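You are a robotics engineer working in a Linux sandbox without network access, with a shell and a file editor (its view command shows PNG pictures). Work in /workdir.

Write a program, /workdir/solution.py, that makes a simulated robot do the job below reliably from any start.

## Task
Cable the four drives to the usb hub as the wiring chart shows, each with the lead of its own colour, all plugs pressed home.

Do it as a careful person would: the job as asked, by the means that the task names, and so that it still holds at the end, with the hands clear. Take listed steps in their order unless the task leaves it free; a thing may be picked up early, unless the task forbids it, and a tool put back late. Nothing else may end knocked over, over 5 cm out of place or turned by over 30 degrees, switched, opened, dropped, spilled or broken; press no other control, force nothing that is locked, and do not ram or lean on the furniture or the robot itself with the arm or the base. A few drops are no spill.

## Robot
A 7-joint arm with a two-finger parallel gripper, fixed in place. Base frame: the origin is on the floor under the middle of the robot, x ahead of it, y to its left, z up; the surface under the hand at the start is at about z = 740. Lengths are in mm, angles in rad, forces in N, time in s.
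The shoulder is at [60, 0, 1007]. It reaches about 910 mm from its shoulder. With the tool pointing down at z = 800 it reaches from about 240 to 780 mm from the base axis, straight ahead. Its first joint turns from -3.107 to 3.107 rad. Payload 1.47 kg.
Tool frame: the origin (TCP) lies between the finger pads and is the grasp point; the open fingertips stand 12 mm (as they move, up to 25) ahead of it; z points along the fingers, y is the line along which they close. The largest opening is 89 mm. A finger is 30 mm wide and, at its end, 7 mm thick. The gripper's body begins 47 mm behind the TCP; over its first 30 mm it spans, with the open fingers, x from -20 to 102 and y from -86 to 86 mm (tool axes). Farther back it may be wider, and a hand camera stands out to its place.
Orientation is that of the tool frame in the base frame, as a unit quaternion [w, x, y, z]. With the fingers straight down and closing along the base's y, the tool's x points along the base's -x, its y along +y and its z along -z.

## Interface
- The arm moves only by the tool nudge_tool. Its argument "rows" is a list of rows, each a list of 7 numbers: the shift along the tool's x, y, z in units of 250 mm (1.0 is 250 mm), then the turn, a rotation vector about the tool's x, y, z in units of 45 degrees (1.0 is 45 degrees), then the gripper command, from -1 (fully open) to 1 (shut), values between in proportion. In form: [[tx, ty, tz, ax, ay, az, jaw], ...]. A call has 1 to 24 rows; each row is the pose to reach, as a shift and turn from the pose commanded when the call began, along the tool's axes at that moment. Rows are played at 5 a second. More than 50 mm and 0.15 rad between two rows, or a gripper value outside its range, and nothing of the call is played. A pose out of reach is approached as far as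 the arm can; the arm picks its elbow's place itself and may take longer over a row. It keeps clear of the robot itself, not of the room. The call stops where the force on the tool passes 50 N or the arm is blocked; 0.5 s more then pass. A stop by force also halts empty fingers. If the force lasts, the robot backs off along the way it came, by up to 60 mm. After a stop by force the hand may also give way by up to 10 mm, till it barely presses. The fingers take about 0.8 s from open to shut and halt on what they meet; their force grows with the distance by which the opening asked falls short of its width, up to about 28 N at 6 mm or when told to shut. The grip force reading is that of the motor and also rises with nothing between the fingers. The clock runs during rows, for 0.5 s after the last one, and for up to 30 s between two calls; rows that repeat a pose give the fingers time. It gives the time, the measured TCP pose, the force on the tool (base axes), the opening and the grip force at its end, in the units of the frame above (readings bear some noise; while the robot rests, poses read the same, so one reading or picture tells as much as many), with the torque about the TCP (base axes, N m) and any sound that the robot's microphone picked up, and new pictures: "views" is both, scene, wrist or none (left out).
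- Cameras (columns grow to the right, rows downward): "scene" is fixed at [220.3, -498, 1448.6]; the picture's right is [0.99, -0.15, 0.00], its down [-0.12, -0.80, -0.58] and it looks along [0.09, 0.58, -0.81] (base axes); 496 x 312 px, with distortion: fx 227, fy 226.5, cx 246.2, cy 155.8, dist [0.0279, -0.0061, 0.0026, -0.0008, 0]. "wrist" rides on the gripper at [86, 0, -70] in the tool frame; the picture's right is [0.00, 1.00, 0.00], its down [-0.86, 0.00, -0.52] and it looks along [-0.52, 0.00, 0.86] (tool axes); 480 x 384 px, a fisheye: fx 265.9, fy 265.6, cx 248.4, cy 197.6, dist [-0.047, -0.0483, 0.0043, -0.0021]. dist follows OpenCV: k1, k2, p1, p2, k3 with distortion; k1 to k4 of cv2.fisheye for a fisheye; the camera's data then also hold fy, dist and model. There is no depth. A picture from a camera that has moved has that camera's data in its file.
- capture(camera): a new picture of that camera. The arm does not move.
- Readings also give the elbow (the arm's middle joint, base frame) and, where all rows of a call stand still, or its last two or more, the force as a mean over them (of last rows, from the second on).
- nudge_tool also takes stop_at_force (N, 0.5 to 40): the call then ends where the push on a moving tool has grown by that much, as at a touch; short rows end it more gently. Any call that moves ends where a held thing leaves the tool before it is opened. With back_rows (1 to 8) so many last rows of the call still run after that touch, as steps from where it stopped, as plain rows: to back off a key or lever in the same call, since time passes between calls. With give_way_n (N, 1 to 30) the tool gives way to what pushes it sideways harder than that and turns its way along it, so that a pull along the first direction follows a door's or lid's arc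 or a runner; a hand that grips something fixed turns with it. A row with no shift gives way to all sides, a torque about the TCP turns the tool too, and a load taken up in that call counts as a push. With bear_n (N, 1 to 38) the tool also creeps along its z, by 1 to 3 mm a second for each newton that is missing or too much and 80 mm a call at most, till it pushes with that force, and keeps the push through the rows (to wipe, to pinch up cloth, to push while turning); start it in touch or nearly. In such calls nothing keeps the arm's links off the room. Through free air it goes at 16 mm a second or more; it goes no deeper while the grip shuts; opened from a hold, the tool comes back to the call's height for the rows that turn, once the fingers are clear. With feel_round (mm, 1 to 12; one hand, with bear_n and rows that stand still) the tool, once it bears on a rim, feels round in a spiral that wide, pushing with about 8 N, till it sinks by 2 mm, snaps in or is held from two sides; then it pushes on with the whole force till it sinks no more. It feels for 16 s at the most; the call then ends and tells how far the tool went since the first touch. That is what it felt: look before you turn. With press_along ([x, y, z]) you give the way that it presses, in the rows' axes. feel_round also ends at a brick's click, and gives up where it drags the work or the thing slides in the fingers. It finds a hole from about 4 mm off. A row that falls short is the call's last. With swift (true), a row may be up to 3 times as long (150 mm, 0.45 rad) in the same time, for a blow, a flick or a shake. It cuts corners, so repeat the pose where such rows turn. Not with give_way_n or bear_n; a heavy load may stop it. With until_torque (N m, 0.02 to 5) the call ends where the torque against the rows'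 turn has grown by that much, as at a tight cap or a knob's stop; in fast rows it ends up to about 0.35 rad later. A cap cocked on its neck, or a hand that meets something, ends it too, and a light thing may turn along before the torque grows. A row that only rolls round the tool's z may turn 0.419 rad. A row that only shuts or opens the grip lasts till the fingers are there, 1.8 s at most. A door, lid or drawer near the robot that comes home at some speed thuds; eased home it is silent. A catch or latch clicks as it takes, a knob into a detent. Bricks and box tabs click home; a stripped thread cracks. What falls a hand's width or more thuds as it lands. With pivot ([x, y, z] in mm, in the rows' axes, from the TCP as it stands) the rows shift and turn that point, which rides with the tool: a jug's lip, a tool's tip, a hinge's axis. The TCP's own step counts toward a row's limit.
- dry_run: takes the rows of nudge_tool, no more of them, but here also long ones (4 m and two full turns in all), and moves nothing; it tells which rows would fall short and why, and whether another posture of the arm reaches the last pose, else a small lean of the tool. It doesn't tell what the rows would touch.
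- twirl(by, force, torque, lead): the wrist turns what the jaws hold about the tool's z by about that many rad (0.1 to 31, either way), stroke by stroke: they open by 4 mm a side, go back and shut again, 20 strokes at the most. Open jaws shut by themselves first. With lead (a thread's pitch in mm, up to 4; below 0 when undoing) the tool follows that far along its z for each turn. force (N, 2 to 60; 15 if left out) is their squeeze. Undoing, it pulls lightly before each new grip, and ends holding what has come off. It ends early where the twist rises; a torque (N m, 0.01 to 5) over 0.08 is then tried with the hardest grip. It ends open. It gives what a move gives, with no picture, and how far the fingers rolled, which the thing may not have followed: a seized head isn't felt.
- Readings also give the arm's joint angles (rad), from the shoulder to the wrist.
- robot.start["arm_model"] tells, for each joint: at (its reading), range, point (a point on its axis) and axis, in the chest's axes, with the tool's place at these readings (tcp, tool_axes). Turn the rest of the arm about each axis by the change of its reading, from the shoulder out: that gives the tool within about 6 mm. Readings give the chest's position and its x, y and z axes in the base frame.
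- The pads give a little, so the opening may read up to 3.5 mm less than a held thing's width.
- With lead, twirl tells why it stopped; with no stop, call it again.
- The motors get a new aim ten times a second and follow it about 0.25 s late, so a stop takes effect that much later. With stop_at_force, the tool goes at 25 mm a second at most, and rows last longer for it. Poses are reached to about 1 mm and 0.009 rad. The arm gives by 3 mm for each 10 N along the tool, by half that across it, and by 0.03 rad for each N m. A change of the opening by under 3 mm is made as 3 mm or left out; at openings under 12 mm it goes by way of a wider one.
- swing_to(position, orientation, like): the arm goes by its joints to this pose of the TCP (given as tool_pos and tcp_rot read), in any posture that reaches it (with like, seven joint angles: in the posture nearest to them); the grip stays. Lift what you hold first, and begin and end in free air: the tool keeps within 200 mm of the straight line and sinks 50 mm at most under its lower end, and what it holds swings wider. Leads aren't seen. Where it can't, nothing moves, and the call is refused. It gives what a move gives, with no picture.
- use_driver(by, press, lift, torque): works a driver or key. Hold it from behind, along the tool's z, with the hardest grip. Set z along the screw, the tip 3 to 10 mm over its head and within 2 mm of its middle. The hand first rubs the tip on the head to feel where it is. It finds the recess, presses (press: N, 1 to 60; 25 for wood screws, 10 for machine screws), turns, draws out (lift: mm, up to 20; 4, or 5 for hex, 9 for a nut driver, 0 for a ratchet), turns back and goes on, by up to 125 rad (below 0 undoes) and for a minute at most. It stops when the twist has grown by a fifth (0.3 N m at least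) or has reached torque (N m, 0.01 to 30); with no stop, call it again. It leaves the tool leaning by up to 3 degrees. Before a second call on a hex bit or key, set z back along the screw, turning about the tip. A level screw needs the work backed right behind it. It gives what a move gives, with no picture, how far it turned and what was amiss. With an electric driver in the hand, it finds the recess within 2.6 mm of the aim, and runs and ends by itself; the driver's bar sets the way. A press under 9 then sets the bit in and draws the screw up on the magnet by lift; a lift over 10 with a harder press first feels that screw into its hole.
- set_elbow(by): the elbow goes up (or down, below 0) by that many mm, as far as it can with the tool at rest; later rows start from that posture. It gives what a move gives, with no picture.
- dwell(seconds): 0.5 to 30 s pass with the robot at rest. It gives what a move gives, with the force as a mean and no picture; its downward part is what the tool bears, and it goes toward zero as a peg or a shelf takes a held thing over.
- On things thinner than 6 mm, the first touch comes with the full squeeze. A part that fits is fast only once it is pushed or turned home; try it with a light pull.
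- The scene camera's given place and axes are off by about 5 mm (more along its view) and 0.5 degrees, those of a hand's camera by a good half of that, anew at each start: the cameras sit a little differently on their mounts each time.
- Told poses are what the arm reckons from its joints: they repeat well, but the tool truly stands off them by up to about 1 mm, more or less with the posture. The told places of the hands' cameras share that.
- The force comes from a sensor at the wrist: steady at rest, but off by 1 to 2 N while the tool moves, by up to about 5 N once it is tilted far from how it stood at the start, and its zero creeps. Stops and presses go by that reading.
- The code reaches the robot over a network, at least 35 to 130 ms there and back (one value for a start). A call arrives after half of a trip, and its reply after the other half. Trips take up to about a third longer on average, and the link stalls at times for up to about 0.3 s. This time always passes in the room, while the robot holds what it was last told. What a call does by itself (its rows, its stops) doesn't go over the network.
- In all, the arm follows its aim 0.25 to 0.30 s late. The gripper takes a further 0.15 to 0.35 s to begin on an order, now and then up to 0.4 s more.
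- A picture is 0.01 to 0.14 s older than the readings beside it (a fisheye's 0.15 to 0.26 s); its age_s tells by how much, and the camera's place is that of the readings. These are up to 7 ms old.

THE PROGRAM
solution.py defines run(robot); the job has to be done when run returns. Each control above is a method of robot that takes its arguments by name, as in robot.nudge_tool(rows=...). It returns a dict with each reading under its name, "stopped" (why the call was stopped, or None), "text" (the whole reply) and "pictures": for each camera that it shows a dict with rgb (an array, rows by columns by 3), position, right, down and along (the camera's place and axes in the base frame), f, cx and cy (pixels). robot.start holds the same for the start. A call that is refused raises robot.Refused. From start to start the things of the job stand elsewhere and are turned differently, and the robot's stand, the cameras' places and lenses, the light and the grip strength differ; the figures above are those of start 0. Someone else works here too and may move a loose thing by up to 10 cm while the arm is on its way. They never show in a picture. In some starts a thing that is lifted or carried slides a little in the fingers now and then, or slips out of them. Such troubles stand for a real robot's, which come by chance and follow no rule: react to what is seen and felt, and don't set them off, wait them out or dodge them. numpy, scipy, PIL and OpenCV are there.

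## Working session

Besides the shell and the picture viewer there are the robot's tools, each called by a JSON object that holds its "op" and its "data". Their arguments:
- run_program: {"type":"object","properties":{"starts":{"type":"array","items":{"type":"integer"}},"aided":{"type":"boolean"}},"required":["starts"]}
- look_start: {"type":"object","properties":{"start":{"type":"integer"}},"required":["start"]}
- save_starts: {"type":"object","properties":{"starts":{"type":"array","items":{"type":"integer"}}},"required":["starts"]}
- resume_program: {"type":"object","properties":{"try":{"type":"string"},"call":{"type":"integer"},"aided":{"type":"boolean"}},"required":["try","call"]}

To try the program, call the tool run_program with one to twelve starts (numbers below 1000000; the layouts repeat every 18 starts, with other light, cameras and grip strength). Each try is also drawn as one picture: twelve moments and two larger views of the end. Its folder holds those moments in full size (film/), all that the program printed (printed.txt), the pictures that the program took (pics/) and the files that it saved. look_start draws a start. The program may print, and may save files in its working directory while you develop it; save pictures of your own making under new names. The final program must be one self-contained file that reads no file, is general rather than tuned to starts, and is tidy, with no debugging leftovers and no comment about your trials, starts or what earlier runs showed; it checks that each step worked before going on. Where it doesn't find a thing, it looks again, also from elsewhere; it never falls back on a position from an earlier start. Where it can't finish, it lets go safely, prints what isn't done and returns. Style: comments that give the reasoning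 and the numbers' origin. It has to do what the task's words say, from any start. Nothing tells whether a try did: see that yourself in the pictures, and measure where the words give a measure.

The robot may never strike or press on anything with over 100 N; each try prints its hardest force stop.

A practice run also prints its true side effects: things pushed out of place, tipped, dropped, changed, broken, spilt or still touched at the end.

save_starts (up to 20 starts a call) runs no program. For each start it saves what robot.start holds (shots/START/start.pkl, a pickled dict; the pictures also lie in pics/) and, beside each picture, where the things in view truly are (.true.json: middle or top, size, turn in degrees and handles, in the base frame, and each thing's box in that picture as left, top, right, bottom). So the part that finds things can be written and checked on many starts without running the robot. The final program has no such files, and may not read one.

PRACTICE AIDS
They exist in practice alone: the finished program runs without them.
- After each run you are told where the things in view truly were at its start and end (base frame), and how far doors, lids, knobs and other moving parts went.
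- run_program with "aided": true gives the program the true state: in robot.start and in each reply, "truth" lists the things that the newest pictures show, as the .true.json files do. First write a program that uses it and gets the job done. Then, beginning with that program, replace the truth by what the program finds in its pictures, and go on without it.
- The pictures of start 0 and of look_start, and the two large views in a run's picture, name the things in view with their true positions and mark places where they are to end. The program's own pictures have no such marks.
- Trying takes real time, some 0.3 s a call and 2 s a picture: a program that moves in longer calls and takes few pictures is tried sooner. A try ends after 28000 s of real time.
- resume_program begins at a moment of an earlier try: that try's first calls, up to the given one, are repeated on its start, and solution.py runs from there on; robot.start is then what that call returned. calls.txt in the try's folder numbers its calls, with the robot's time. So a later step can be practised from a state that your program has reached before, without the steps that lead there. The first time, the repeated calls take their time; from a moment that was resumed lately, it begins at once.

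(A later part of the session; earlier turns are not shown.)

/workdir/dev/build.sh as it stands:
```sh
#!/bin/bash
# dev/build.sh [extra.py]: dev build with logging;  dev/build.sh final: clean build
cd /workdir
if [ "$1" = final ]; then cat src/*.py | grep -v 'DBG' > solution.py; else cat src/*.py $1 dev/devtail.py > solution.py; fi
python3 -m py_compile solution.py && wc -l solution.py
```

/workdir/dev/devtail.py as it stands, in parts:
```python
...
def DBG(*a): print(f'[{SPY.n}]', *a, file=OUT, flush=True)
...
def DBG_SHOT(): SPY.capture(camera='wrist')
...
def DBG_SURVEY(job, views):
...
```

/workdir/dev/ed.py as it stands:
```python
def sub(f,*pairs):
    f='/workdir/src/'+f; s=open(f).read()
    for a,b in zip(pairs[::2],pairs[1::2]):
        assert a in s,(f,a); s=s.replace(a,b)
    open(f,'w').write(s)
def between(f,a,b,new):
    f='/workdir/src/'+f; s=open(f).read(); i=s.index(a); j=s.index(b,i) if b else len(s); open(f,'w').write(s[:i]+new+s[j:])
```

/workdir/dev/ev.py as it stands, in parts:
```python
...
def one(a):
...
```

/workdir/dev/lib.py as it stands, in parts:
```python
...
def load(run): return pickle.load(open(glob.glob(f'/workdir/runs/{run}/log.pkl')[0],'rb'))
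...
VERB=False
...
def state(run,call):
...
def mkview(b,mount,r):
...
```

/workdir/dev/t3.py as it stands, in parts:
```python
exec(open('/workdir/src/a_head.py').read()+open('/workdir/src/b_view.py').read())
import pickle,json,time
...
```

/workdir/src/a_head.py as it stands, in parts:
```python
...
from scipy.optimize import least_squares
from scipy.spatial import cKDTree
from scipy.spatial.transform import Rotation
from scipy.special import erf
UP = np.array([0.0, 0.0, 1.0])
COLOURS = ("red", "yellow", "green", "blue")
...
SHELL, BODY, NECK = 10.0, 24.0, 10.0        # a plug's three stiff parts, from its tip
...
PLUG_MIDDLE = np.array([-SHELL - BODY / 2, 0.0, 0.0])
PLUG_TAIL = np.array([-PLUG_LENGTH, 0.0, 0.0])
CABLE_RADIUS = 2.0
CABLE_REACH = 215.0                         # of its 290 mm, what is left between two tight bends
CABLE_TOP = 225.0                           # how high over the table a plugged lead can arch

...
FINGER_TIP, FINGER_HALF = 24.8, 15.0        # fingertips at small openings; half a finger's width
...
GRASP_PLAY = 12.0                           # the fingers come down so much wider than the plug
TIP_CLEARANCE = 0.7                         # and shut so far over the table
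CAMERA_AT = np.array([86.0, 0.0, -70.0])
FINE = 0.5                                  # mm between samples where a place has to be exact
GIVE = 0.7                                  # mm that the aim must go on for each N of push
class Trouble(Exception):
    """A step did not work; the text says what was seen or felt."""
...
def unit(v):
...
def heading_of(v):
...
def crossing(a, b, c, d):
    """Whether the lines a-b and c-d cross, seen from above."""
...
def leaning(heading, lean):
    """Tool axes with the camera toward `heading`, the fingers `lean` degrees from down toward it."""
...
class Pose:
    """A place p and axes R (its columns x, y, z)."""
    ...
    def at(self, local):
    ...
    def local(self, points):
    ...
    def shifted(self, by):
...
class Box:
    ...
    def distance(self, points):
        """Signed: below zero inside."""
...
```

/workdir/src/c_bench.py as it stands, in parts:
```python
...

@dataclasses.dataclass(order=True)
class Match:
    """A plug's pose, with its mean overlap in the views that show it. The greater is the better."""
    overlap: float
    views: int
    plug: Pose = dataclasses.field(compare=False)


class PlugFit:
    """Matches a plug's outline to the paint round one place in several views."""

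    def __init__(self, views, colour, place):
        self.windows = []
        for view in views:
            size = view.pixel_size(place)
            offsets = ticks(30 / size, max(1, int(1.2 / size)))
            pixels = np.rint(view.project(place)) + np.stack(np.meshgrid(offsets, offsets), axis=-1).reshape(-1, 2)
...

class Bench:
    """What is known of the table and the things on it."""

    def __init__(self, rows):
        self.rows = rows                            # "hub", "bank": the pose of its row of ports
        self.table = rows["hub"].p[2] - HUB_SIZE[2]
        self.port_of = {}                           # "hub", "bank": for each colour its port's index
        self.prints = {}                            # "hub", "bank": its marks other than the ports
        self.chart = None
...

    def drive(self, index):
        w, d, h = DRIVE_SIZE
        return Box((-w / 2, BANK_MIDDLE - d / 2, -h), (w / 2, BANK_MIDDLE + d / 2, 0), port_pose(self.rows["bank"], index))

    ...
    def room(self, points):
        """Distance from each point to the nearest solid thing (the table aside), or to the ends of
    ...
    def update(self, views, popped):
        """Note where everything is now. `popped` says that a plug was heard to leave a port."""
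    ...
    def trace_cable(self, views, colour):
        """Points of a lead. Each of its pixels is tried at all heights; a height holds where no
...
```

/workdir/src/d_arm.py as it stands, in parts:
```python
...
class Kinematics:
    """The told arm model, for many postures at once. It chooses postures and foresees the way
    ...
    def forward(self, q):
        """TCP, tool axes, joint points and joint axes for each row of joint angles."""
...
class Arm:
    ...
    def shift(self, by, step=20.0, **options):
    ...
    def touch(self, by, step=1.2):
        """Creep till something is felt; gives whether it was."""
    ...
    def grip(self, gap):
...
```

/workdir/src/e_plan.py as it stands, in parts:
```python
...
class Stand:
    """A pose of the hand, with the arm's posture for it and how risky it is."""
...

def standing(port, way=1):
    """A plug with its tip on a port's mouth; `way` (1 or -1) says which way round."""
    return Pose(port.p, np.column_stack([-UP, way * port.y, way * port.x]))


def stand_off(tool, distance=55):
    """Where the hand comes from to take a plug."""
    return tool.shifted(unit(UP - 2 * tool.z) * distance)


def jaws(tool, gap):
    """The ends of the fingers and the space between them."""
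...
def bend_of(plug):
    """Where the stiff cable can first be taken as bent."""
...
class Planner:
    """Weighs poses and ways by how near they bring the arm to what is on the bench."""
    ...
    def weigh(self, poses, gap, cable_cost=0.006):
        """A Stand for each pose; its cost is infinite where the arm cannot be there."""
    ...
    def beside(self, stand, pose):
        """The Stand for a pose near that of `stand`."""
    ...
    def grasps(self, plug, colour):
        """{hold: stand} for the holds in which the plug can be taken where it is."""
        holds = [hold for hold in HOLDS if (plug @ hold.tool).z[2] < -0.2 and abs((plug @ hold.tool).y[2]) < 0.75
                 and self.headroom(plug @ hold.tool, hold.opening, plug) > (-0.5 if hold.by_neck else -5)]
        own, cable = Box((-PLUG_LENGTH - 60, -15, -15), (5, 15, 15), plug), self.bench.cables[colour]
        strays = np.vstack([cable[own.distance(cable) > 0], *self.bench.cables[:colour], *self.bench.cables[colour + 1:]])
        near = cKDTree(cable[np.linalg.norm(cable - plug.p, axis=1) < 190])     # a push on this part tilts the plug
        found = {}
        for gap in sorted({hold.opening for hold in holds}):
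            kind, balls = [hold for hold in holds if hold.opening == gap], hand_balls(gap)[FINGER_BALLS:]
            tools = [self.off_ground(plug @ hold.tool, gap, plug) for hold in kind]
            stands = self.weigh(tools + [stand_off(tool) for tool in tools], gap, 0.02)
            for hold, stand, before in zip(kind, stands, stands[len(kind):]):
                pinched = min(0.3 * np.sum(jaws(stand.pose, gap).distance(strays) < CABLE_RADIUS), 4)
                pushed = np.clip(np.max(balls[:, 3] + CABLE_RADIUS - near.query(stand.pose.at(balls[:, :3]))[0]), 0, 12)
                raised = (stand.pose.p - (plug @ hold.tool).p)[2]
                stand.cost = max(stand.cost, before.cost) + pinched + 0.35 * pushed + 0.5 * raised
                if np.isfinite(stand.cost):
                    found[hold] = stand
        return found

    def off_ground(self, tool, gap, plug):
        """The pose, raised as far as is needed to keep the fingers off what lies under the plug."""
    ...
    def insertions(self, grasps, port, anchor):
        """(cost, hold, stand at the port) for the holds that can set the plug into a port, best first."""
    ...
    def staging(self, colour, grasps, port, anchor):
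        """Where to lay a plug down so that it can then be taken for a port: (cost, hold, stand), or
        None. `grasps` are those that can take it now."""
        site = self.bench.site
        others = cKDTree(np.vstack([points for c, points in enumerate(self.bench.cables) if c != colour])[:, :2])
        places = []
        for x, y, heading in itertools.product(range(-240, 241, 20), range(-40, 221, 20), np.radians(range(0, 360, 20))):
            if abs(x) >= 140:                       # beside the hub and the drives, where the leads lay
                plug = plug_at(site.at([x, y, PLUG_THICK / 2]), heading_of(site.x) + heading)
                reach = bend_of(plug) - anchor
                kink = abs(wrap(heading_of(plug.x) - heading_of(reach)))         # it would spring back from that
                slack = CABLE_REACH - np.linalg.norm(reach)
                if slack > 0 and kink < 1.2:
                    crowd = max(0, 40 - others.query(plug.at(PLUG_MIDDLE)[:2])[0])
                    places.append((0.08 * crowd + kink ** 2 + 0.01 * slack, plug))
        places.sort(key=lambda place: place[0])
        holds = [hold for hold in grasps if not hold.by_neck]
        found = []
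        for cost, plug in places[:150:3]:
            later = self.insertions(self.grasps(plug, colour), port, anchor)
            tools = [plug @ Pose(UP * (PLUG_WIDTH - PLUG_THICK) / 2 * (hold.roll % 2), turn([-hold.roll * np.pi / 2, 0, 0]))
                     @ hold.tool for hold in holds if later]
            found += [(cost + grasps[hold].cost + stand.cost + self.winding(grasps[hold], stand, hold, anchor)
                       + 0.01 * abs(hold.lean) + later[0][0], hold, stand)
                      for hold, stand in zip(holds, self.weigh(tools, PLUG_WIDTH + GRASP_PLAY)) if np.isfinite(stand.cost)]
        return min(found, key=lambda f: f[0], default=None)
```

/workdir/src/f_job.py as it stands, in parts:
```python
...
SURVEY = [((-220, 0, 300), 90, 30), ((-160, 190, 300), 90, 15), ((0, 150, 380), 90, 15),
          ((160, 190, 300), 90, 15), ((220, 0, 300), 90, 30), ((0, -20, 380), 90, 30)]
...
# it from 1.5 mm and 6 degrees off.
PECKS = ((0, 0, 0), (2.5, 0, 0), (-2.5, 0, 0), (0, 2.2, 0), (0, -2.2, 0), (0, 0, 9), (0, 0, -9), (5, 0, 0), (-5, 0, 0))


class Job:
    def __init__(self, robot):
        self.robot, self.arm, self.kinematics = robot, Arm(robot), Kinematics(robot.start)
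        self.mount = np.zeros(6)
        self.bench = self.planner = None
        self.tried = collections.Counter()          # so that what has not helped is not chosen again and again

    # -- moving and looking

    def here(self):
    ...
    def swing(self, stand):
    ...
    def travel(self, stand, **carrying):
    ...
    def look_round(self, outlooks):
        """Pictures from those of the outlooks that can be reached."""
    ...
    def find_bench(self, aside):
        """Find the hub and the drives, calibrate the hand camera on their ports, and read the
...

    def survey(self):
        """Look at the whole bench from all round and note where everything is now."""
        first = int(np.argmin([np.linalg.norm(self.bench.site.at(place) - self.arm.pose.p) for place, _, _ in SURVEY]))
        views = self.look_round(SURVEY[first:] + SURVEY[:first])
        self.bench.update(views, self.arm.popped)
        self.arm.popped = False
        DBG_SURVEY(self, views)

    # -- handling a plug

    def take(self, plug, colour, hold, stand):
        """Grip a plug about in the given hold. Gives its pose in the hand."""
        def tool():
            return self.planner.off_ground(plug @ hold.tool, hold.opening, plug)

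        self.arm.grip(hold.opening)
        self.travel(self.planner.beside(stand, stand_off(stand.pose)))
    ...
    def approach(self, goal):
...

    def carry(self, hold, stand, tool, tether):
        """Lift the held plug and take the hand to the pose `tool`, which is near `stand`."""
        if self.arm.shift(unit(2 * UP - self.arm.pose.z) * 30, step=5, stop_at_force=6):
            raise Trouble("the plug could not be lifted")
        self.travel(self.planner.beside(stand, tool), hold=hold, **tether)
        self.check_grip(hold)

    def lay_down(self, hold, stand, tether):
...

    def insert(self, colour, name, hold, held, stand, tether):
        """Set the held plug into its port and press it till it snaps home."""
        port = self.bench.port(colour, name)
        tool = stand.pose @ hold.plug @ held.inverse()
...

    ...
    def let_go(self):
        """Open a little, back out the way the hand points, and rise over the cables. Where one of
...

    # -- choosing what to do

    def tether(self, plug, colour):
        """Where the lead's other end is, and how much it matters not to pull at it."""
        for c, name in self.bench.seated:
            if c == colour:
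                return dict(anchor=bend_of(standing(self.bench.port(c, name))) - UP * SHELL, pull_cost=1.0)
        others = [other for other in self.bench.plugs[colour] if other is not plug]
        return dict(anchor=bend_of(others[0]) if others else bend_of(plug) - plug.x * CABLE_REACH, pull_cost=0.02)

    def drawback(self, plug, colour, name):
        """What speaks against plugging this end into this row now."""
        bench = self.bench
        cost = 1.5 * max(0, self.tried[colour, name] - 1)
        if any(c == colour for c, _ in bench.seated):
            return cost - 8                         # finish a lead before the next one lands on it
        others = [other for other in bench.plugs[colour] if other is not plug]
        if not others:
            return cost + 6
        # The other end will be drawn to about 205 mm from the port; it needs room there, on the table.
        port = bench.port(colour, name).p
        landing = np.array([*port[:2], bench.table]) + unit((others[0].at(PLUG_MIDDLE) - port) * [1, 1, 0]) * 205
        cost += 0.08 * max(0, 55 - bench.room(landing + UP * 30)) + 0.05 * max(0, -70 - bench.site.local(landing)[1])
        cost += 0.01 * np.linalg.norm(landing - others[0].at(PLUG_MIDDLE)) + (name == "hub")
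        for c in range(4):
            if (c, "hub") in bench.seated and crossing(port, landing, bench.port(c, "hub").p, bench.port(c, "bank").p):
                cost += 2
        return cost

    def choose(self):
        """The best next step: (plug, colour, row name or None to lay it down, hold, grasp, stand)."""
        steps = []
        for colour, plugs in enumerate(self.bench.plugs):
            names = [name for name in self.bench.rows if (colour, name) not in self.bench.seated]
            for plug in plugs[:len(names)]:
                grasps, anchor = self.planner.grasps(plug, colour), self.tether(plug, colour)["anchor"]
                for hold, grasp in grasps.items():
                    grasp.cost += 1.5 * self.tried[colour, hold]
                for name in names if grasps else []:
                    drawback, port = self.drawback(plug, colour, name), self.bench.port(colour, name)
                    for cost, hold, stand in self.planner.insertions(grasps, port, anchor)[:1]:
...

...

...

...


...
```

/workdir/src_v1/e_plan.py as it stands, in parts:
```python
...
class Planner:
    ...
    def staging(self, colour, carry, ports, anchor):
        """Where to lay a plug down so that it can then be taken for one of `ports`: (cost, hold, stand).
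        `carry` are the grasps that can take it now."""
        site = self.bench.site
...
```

```bash
cd /workdir && export OMP_NUM_THREADS=1 && cat > /tmp/e.py <<'E'
exec(open('/workdir/dev/ed.py').read())
sub('a_head.py','CABLE_TOP = 225.0','CABLE_TOP = 210.0','from scipy.spatial import cKDTree\n','from scipy.sparse.csgraph import minimum_spanning_tree, shortest_path\nfrom scipy.spatial import cKDTree, distance_matrix\n')
sub('c_bench.py','''    def drive(self, index):''','''    def open_ports(self, colour):
        return [name for name in self.rows if (colour, name) not in self.seated]

    def fixed_end(self, colour):
        """The lead's plug that is home, if it has one."""
        return next((standing(self.port(c, name)).shifted(-UP * SHELL) for c, name in self.seated if c == colour), None)

    def other_cables(self, colour):
        return np.vstack(self.cables[:colour] + self.cables[colour + 1:])

    def drive(self, index):''','''class Bench:''','''def standing(port, way=1):
    """A plug with its tip on a port's mouth; `way` (1 or -1) says which way round."""
    return Pose(port.p, np.column_stack([-UP, way * port.y, way * port.x]))


class Bench:''')
between('e_plan.py','def standing(','def stand_off','')
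sub('e_plan.py','*self.bench.cables[:colour], *self.bench.cables[colour + 1:]]','self.bench.other_cables(colour)]',
'cKDTree(np.vstack([points for c, points in enumerate(self.bench.cables) if c != colour])[:, :2])','cKDTree(self.bench.other_cables(colour)[:, :2])')
open('/workdir/src/e_plan.py','w').write(open('/workdir/src/e_plan.py').read() if 0 else '') if 0 else None
s=open('/workdir/src/e_plan.py').read().rstrip('\n')+'''

    def cable_pieces(self, colour, root):
        """(place, direction, length of cable from `root`) for clear, fairly level pieces of a lead."""
        cable, places, tangents = self.bench.cables[colour], [root], [UP]
        for point in cable:
            patch = cable[np.linalg.norm(cable - point, axis=1) < 12]
            place = patch.mean(axis=0)
            if len(patch) >= 10 and np.linalg.norm(places - place, axis=1).min() > 10:
                _, spread, axes = np.linalg.svd(patch - place, full_matrices=False)
                if spread[1] < 0.5 * spread[0]:
                    places.append(place)
                    tangents.append(axes[0])
        lengths, before = shortest_path(minimum_spanning_tree(distance_matrix(places, places)), directed=False,
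                                        indices=0, return_predecessors=True)
        return [(place, tangent * np.sign(tangent @ (place - places[i])), length)
                for place, tangent, length, i in zip(places, tangents, lengths, before) if abs(tangent[2]) < 0.75]

    def fetching(self, colour):
        """How to draw a lead out to the side by its cable: the stands at which the hand pinches it,
        passes over the bench, and lets go."""
        bench, site, fixed = self.bench, self.bench.site, self.bench.fixed_end(colour)
        root = fixed.at(PLUG_TAIL) if fixed else site.at([0, 90, 50])
        ways = []
        for (place, tangent, length), side, ahead in itertools.product(self.cable_pieces(colour, root), (1, -1), (1, -1)):
            radius = min(0.8 * length, CABLE_REACH) if fixed else CABLE_REACH
            goal = root + side * radius * site.x
            R = leaning(heading_of(ahead * tangent), 0)
            pinch = self.off_ground(Pose(place + UP * (FINGER_TIP - 10), R), CABLE_GAP, Pose(place, R))
            cost = (0.05 * max(0, 210 - abs(site.local(goal)[0])) + 0.01 * np.linalg.norm(goal - place) + 2 * self.dice.random()
                    + np.sum(jaws(pinch, CABLE_GAP).distance(bench.other_cables(colour)) < CABLE_RADIUS))
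            top = root + UP * radius if fixed else (place + goal) / 2 + UP * 150
            if radius > 80:
                ways.append((cost, pinch, top, Pose(goal + UP * 20, leaning(heading_of(ahead * side * site.x), 0))))
        plans = [(cost + start.cost + end.cost + 0.5 * np.abs(start.posture - end.posture).max(), start, top, end)
                 for (cost, _, top, _), start, end in zip(ways, *(self.weigh([way[k] for way in ways], CABLE_GAP) for k in (1, 3)))]
        cost, start, top, end = min(plans, key=lambda plan: plan[0], default=[np.inf] * 4)
        if not np.isfinite(cost):
            raise Trouble(f"the {COLOURS[colour]} lead cannot be taken")
        halfway = (start.posture + end.posture) / 2
        DBG('FETCH', COLOURS[colour], round(cost, 1), site.local(start.pose.p), site.local(end.pose.p))
        return start, self.beside(Stand(None, halfway), Pose(top + UP * 15, self.kinematics.forward(halfway[None])[1][0])), end


'''
open('/workdir/src/e_plan.py','w').write(s)
sub('a_head.py','''TIP_CLEARANCE = 0.7                         # and shut so far over the table
''','''TIP_CLEARANCE = 0.7                         # and shut so far over the table
CABLE_GAP = 20.0                            # their opening for a cable, whose place is less sure
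''')
between('f_job.py','    def survey(self','    # -- handling','''    def survey(self, elsewhere):
        """Look at the whole bench from all round and note where everything is now. If the free
        end of a lead that has been begun is not seen, look again from other places."""
        bench = self.bench
        first = int(np.argmin([np.linalg.norm(bench.site.at(place) - self.arm.pose.p) for place, _, _ in SURVEY]))
        views = self.look_round([(place + elsewhere * self.planner.dice.uniform(-50, 50, 3) * [1, 1, 0], *angles)
                                 for place, *angles in SURVEY[first:] + SURVEY[:first]])
        bench.update(views, self.arm.popped)
        self.arm.popped = False
        DBG_SURVEY(self, views)
        if not elsewhere and any(len(bench.open_ports(c)) == 1 and not bench.plugs[c] for c in range(4)):
            self.survey(True)

''')
sub('f_job.py','''    def insert(self''','''    def fetch(self, colour):
        """Draw a lead out to the side by its cable, for a plug that is hidden or cannot be taken."""
        pinch, top, end = self.planner.fetching(colour)
        self.arm.grip(CABLE_GAP)
        self.travel(self.planner.beside(pinch, stand_off(pinch.pose)))
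        self.approach(pinch.pose.shifted(UP * 4))
        self.arm.touch(pinch.pose.p - self.arm.aim.p)
        self.arm.grip(0)
        if self.arm.gap < CABLE_RADIUS:
            raise Trouble(f"the {COLOURS[colour]} cable was missed")
        self.lift(50)
        self.swing(top)
        self.swing(end)

    def insert(self''','''        if self.arm.shift(unit(2 * UP - self.arm.pose.z) * 30, step=5, stop_at_force=6):
            raise Trouble("the plug could not be lifted")
''','''        self.lift(30)
''','''    def carry(self''','''    def lift(self, height):
        if self.arm.shift(unit(2 * UP - self.arm.pose.z) * height, step=4, stop_at_force=6):
            raise Trouble("the lead could not be lifted")

    def carry(self''','''class Job:
''','''@dataclasses.dataclass(order=True)
class Step:
    """Take `plug` in `hold` at the stand `grasp` to the stand `goal`: its port in the row `name` if
    `direct`, else a place on the table. Without a plug, the lead is fetched by its cable."""
    cost: float
    colour: int = dataclasses.field(compare=False)
    name: str = dataclasses.field(compare=False, default=None)
    plug: Pose = dataclasses.field(compare=False, default=None)
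    grasps: dict = dataclasses.field(compare=False, default=None)
    hold: Hold = dataclasses.field(compare=False, default=None)
    goal: Stand = dataclasses.field(compare=False, default=None)
    direct: bool = dataclasses.field(compare=False, default=False)


class Job:
''')
between('f_job.py','    # -- choosing what',None,'''    # -- choosing what to do

    def tether(self, plug, colour):
        """Where the lead's other end is, and how much it matters not to pull at it."""
        fixed = self.bench.fixed_end(colour)
        if fixed:
            return dict(anchor=bend_of(fixed), pull_cost=1.0)
        others = [other for other in self.bench.plugs[colour] if other is not plug]
        return dict(anchor=bend_of(others[0]) if others else bend_of(plug) - plug.x * CABLE_REACH, pull_cost=0.02)

    def drawback(self, plug, colour, name):
        """What speaks against plugging this end into this row now."""
        bench = self.bench
        cost = 1.5 * max(0, self.tried[colour, name] - 1)
        if bench.fixed_end(colour):
            return cost - 8                         # finish a lead before the next one lands on it
        others = [other for other in bench.plugs[colour] if other is not plug]
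        if not others:
            return cost + 6
        # The other end will be drawn to about 205 mm from the port; it needs room there, on the table.
        port = bench.port(colour, name).p
        landing = np.array([*port[:2], bench.table]) + unit((others[0].at(PLUG_MIDDLE) - port) * [1, 1, 0]) * 205
        cost += 0.08 * max(0, 55 - bench.room(landing + UP * 30)) + 0.05 * max(0, -70 - bench.site.local(landing)[1])
        cost += 0.01 * np.linalg.norm(landing - others[0].at(PLUG_MIDDLE)) + (name == "hub")
        for c in range(4):
            if (c, "hub") in bench.seated and crossing(port, landing, bench.port(c, "hub").p, bench.port(c, "bank").p):
                cost += 2
        return cost

    def steps_for(self, colour):
        """What could be done next with a lead."""
        bench, names = self.bench, self.bench.open_ports(colour)
        if names:
            yield Step((8 if bench.fixed_end(colour) else 25) + 3 * self.tried[colour, None], colour)
        for plug in bench.plugs[colour][:len(names)]:
            grasps, anchor = self.planner.grasps(plug, colour), self.tether(plug, colour)["anchor"]
            for hold, grasp in grasps.items():
                grasp.cost += 1.5 * self.tried[colour, hold]
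            for name in names if grasps else []:
                drawback = self.drawback(plug, colour, name)
                for cost, hold, goal in self.planner.insertions(grasps, bench.port(colour, name), anchor)[:1]:
                    yield Step(drawback + cost, colour, name, plug, grasps, hold, goal, True)
                # Laying it down elsewhere first is slow to plan, so its cost is only guessed here.
                yield Step(drawback + min(grasp.cost for grasp in grasps.values()) + 4.5, colour, name, plug, grasps)

    def choose(self):
        steps = [step for colour in range(4) for step in self.steps_for(colour)]
        DBG('choices', *[f"{s.cost:.1f} {COLOURS[s.colour][0]}{(s.name or 'F')[0]}{s.plug and round(self.bench.site.local(s.plug.p)[1])} {s.hold};" for s in sorted(steps)[:6]])
        while True:
            step = min(steps)
            if step.hold or not step.plug:
                return step
            anchor, port = self.tether(step.plug, step.colour)["anchor"], self.bench.port(step.colour, step.name)
            cost, step.hold, step.goal = self.planner.staging(step.colour, step.grasps, port, anchor)
            step.cost = self.drawback(step.plug, step.colour, step.name) + cost + 2
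            DBG('  staging', COLOURS[step.colour][0] + step.name[0], round(cost, 1), step.hold and (step.hold, self.bench.site.local((step.goal.pose @ step.hold.plug).p), (step.goal.pose @ step.hold.plug).x @ self.bench.site.R))

    def advance(self):
        step = self.choose()
        colour, hold = step.colour, step.hold
        self.tried.update({(colour, step.name), (colour, hold)})
        if not step.plug:
            DBG('DO', COLOURS[colour], 'Fetch - fetch way 0')
            self.fetch(colour)
            return
        DBG('DO', COLOURS[colour], step.name, hold, 'direct' if step.direct else 'stage', 'way', round((step.goal.pose @ hold.plug).z @ self.bench.site.x))
        tether = self.tether(step.plug, colour)
        held = self.take(step.plug, colour, hold, step.grasps[hold])
        try:
            if step.direct:
                self.insert(colour, step.name, hold, held, step.goal, tether)
            else:
                self.lay_down(hold, step.goal, tether)
        except Trouble:
            if self.arm.gap > CABLE_RADIUS:         # the lead is still in the fingers: put it back
                self.lay_down(hold, step.grasps[hold], tether)
            raise
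        self.tried[colour, hold] = 0

    def get_ready(self):
        for aside in (0, -60, 60, 0):
            try:
                return self.find_bench(aside)
            except Trouble as trouble:
                DBG('TROUBLE', trouble)
                print(f"Looking again: {trouble}.")
                if self.bench:
                    self.let_go()
                self.bench = None
        return None

    def work(self):
        self.get_ready()
        if not self.bench:
            print("Not done: the hub, the drives and the chart were not found, so nothing was plugged in.")
            return
        worked = True
        for steps_left in range(MOST_STEPS, -1, -1):
            try:
                self.survey(elsewhere=not worked)
                if len(self.bench.seated) == 8 or not steps_left:
                    break
                self.advance()
                worked = True
            except Trouble as trouble:
                DBG('TROUBLE', trouble, trouble.__context__ or '')
                DBG_SHOT()
                print(f"Trying again: {trouble}.")
                worked = False
            self.let_go()
        self.let_go()
        missing = [f"{COLOURS[colour]} lead to the {name}" for colour in range(4) for name in self.bench.open_ports(colour)]
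        print(f"Not done: {', '.join(missing)}." if missing else "All eight plugs are home.")


def run(robot):
    Job(robot).work()
''')
sub('f_job.py','''PECKS = (''','''PECKS = (''',''', (5, 0, 0), (-5, 0, 0))
''',''', (5, 0, 0), (-5, 0, 0))
MOST_STEPS = 22                                     # about ten are needed when all goes well
''')
E
python3 /tmp/e.py && dev/build.sh && sed -i 's/^t=time.time(); b.update(\(.*\)); print/V=\1; b.note_prints(V); t=time.time(); b.update(V,False); print/' dev/fake.py && python3 dev/fake.py 021_start3 118 | cut -c1-200 && python3 dev/ev.py '021*' 3 | cut -c1-200 | tail -20
```

```text
1713 solution.py
update 5.176464319229126
red [(array([147., -48.,   4.]), 'r d[ 0.6 -0.2  1.1] yaw1 dip-0/0 roll0'), (array([122., 261.,   4.]), 'r d[ 0.7 -1.5  1.1] yaw-0 dip-0/0 roll0')]
yellow [(array([-207.,  215.,    4.]), 'y d[-1.1  0.1  1.1] yaw1 dip-0/0 roll0'), (array([-165.,  -91.,    4.]), 'y d[0.6 0.4 1.1] yaw-0 dip-0/0 roll0')]
green [(array([-128.,  -83.,    4.]), 'g d[0.  0.6 1.1] yaw-0 dip-0/0 roll0'), (array([-150.,  225.,    4.]), 'g d[-1.8 -1.2  1.1] yaw-6 dip-0/0 roll0')]
blue [(array([185., -25.,  12.]), 'b d[ 0.3 -0.4  0.4] yaw1 dip27/32 roll-0')]
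choices -5.5 bh-44 N45/21a0; -3.5 bh-44 None; 2.1 yb237 N52/4a0; 4.5 gb-104 None; 4.6 yb-113 None; 4.9 yh-113 N45/4a0;
DO blue hub N45/21a0 direct way 1
take (3, N45/21a0) 0.5694503784179688
miss 021_start3 564 green [ 21. 111. 102.] 2
off 021_start3 564 green [-0.8  0.1  0.5] -164 1
miss 021_start3 724 red [22.  2. 60.] 0
miss 021_start3 724 green [ 21. 113. 102.] 2
miss 021_start3 724 green [64.  1. 60.] 1
miss 021_start3 724 blue [-21.   3.  60.] 1
miss 021_start8 397 green [ 23. 123. 102.] 1
miss 021_start8 667 green [ 22. 120. 102.] 2
off 021_start8 791 red [-1.6  0.  -1.1] -7 63
off 021_start8 791 red [-0.4 -0.9  9.4] -1 0
off 021_start8 791 yellow [-0.4 -0.4  9.2] 0 2
miss 021_start8 791 green [ 19. 115. 104.] 4
miss 021_start8 791 green [56. 25. 62.] 4
miss 021_start8 791 blue [-25.   7.  60.] 1
off 021_start8 937 red [-0.3 -0.4  9.5] -9 1
miss 021_start8 937 yellow [-62.  -9.  60.] 2
miss 021_start8 937 green [ 34. 100. 104.] 4
miss 021_start8 937 green [62.  5. 62.] 2
miss 021_start8 937 blue [-21.  -4.  60.] 1
27 surveys 102 of 132 sd [0.8 0.8 0.6] dip errs [-1, -4, 3, -2, -4, -5, -2, -1, -2]
```

```bash
cd /workdir && export OMP_NUM_THREADS=1 && python3 - <<'E'
exec(open('/workdir/dev/ed.py').read())
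sub('e_plan.py','return min(found, key=lambda f: f[0], default=None)','return min(found, key=lambda f: f[0], default=(np.inf, None, None))',
'''(cost, hold, stand), or
        None. `grasps` are''','''(cost, hold, stand).
        `grasps` are''')
E
cat > dev/t14.py <<'E'
exec(open('/workdir/dev/lib.py').read())
for run_,call,c in (('021_start3',118,3),('021_start3',118,0),('021_start3',665,0),('021_start17',734,2)):
    L=load(run_); b,mount,k=state(run_,call); VERB=False
    V=[mkview(b,mount,r) for n,r in L[k-6:k]]; b.cables=[b.trace_cable(V,i) for i in range(4)]; VERB=True
    P=Planner(Kinematics(pickle.load(open(f'runs/{run_}/start.pkl','rb'))),b); f=b.fixed_end(c)
    print([(b.site.local(p).round().tolist(),round(l)) for p,t,l in sorted(P.cable_pieces(c,f.at(PLUG_TAIL) if f else b.site.at([0,90,50])),key=lambda e:e[2])][::2])
    t=time.time(); s=P.fetching(c); print(time.time()-t,b.site.local(s[1].pose.p),[x.posture[6].round(1) for x in s])
E
python3 dev/t14.py | cut -c1-420; dev/build.sh
```

```text
[([77.0, 106.0, 151.0], 32), ([98.0, 99.0, 155.0], 55), ([117.0, 93.0, 152.0], 76), ([137.0, 89.0, 145.0], 97), ([160.0, 83.0, 130.0], 126), ([173.0, 36.0, 61.0], 214), ([173.0, 16.0, 41.0], 241), ([177.0, -1.0, 28.0], 263)]
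FETCH blue 2.7 [174.7   6.7  48.7] [265.3 111.1 144. ]
0.07444357872009277 [ 62.7 111.1 341.5] [2.7, 2.3, 1.3]
[([154.0, 57.0, 2.0], 164), ([157.0, 72.0, 2.0], 179), ([161.0, 83.0, 2.0], 192), ([163.0, 94.0, 2.0], 203), ([165.0, 104.0, 2.0], 213), ([165.0, 117.0, 2.0], 225), ([163.0, 127.0, 2.0], 236), ([160.0, 138.0, 2.0], 247), ([153.0, 151.0, 2.0], 262), ([146.0, 160.0, 2.0], 274), ([136.0, 180.0, 2.0], 296), ([128.0, 202.0, 2.0], 319), ([125.0, 226.0, 2.0], 344), ([122.0, 262.0, 2.0], 379)]
FETCH red 1.9 [165.3 116.6  25.5] [215.  90.  70.]
0.15579795837402344 [190.2 103.3 191. ] [-0.3, 0.5, 1.4]
[([-51.0, 111.0, 151.0], 32), ([-41.0, 156.0, 88.0], 67), ([6.0, 113.0, 166.0], 91), ([28.0, 112.0, 165.0], 113), ([53.0, 111.0, 157.0], 140), ([73.0, 121.0, 142.0], 168)]
FETCH red 5.9 [ 53.4 111.3 171.6] [-176.4  108.   144. ]
0.061086416244506836 [-64.3 108.  251.1] [1.5, 0.2, -1.1]
[([55.0, -2.0, 105.0], 25), ([29.0, -4.0, 117.0], 55), ([3.0, -4.0, 117.0], 81), ([-21.0, -2.0, 109.0], 105), ([-43.0, -2.0, 97.0], 131), ([-59.0, -11.0, 84.0], 153), ([-73.0, -22.0, 69.0], 177), ([-84.0, -34.0, 54.0], 199), ([-99.0, -45.0, 41.0], 222), ([-121.0, -55.0, 26.0], 250), ([-141.0, -58.0, 17.0], 272)]
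FETCH green 4.8 [-141.4  -58.3   32. ] [-152.     0.6  102. ]
0.0941309928894043 [ 63.    0.6 312. ] [2.1, 1.7, 2.0]
1713 solution.py
```

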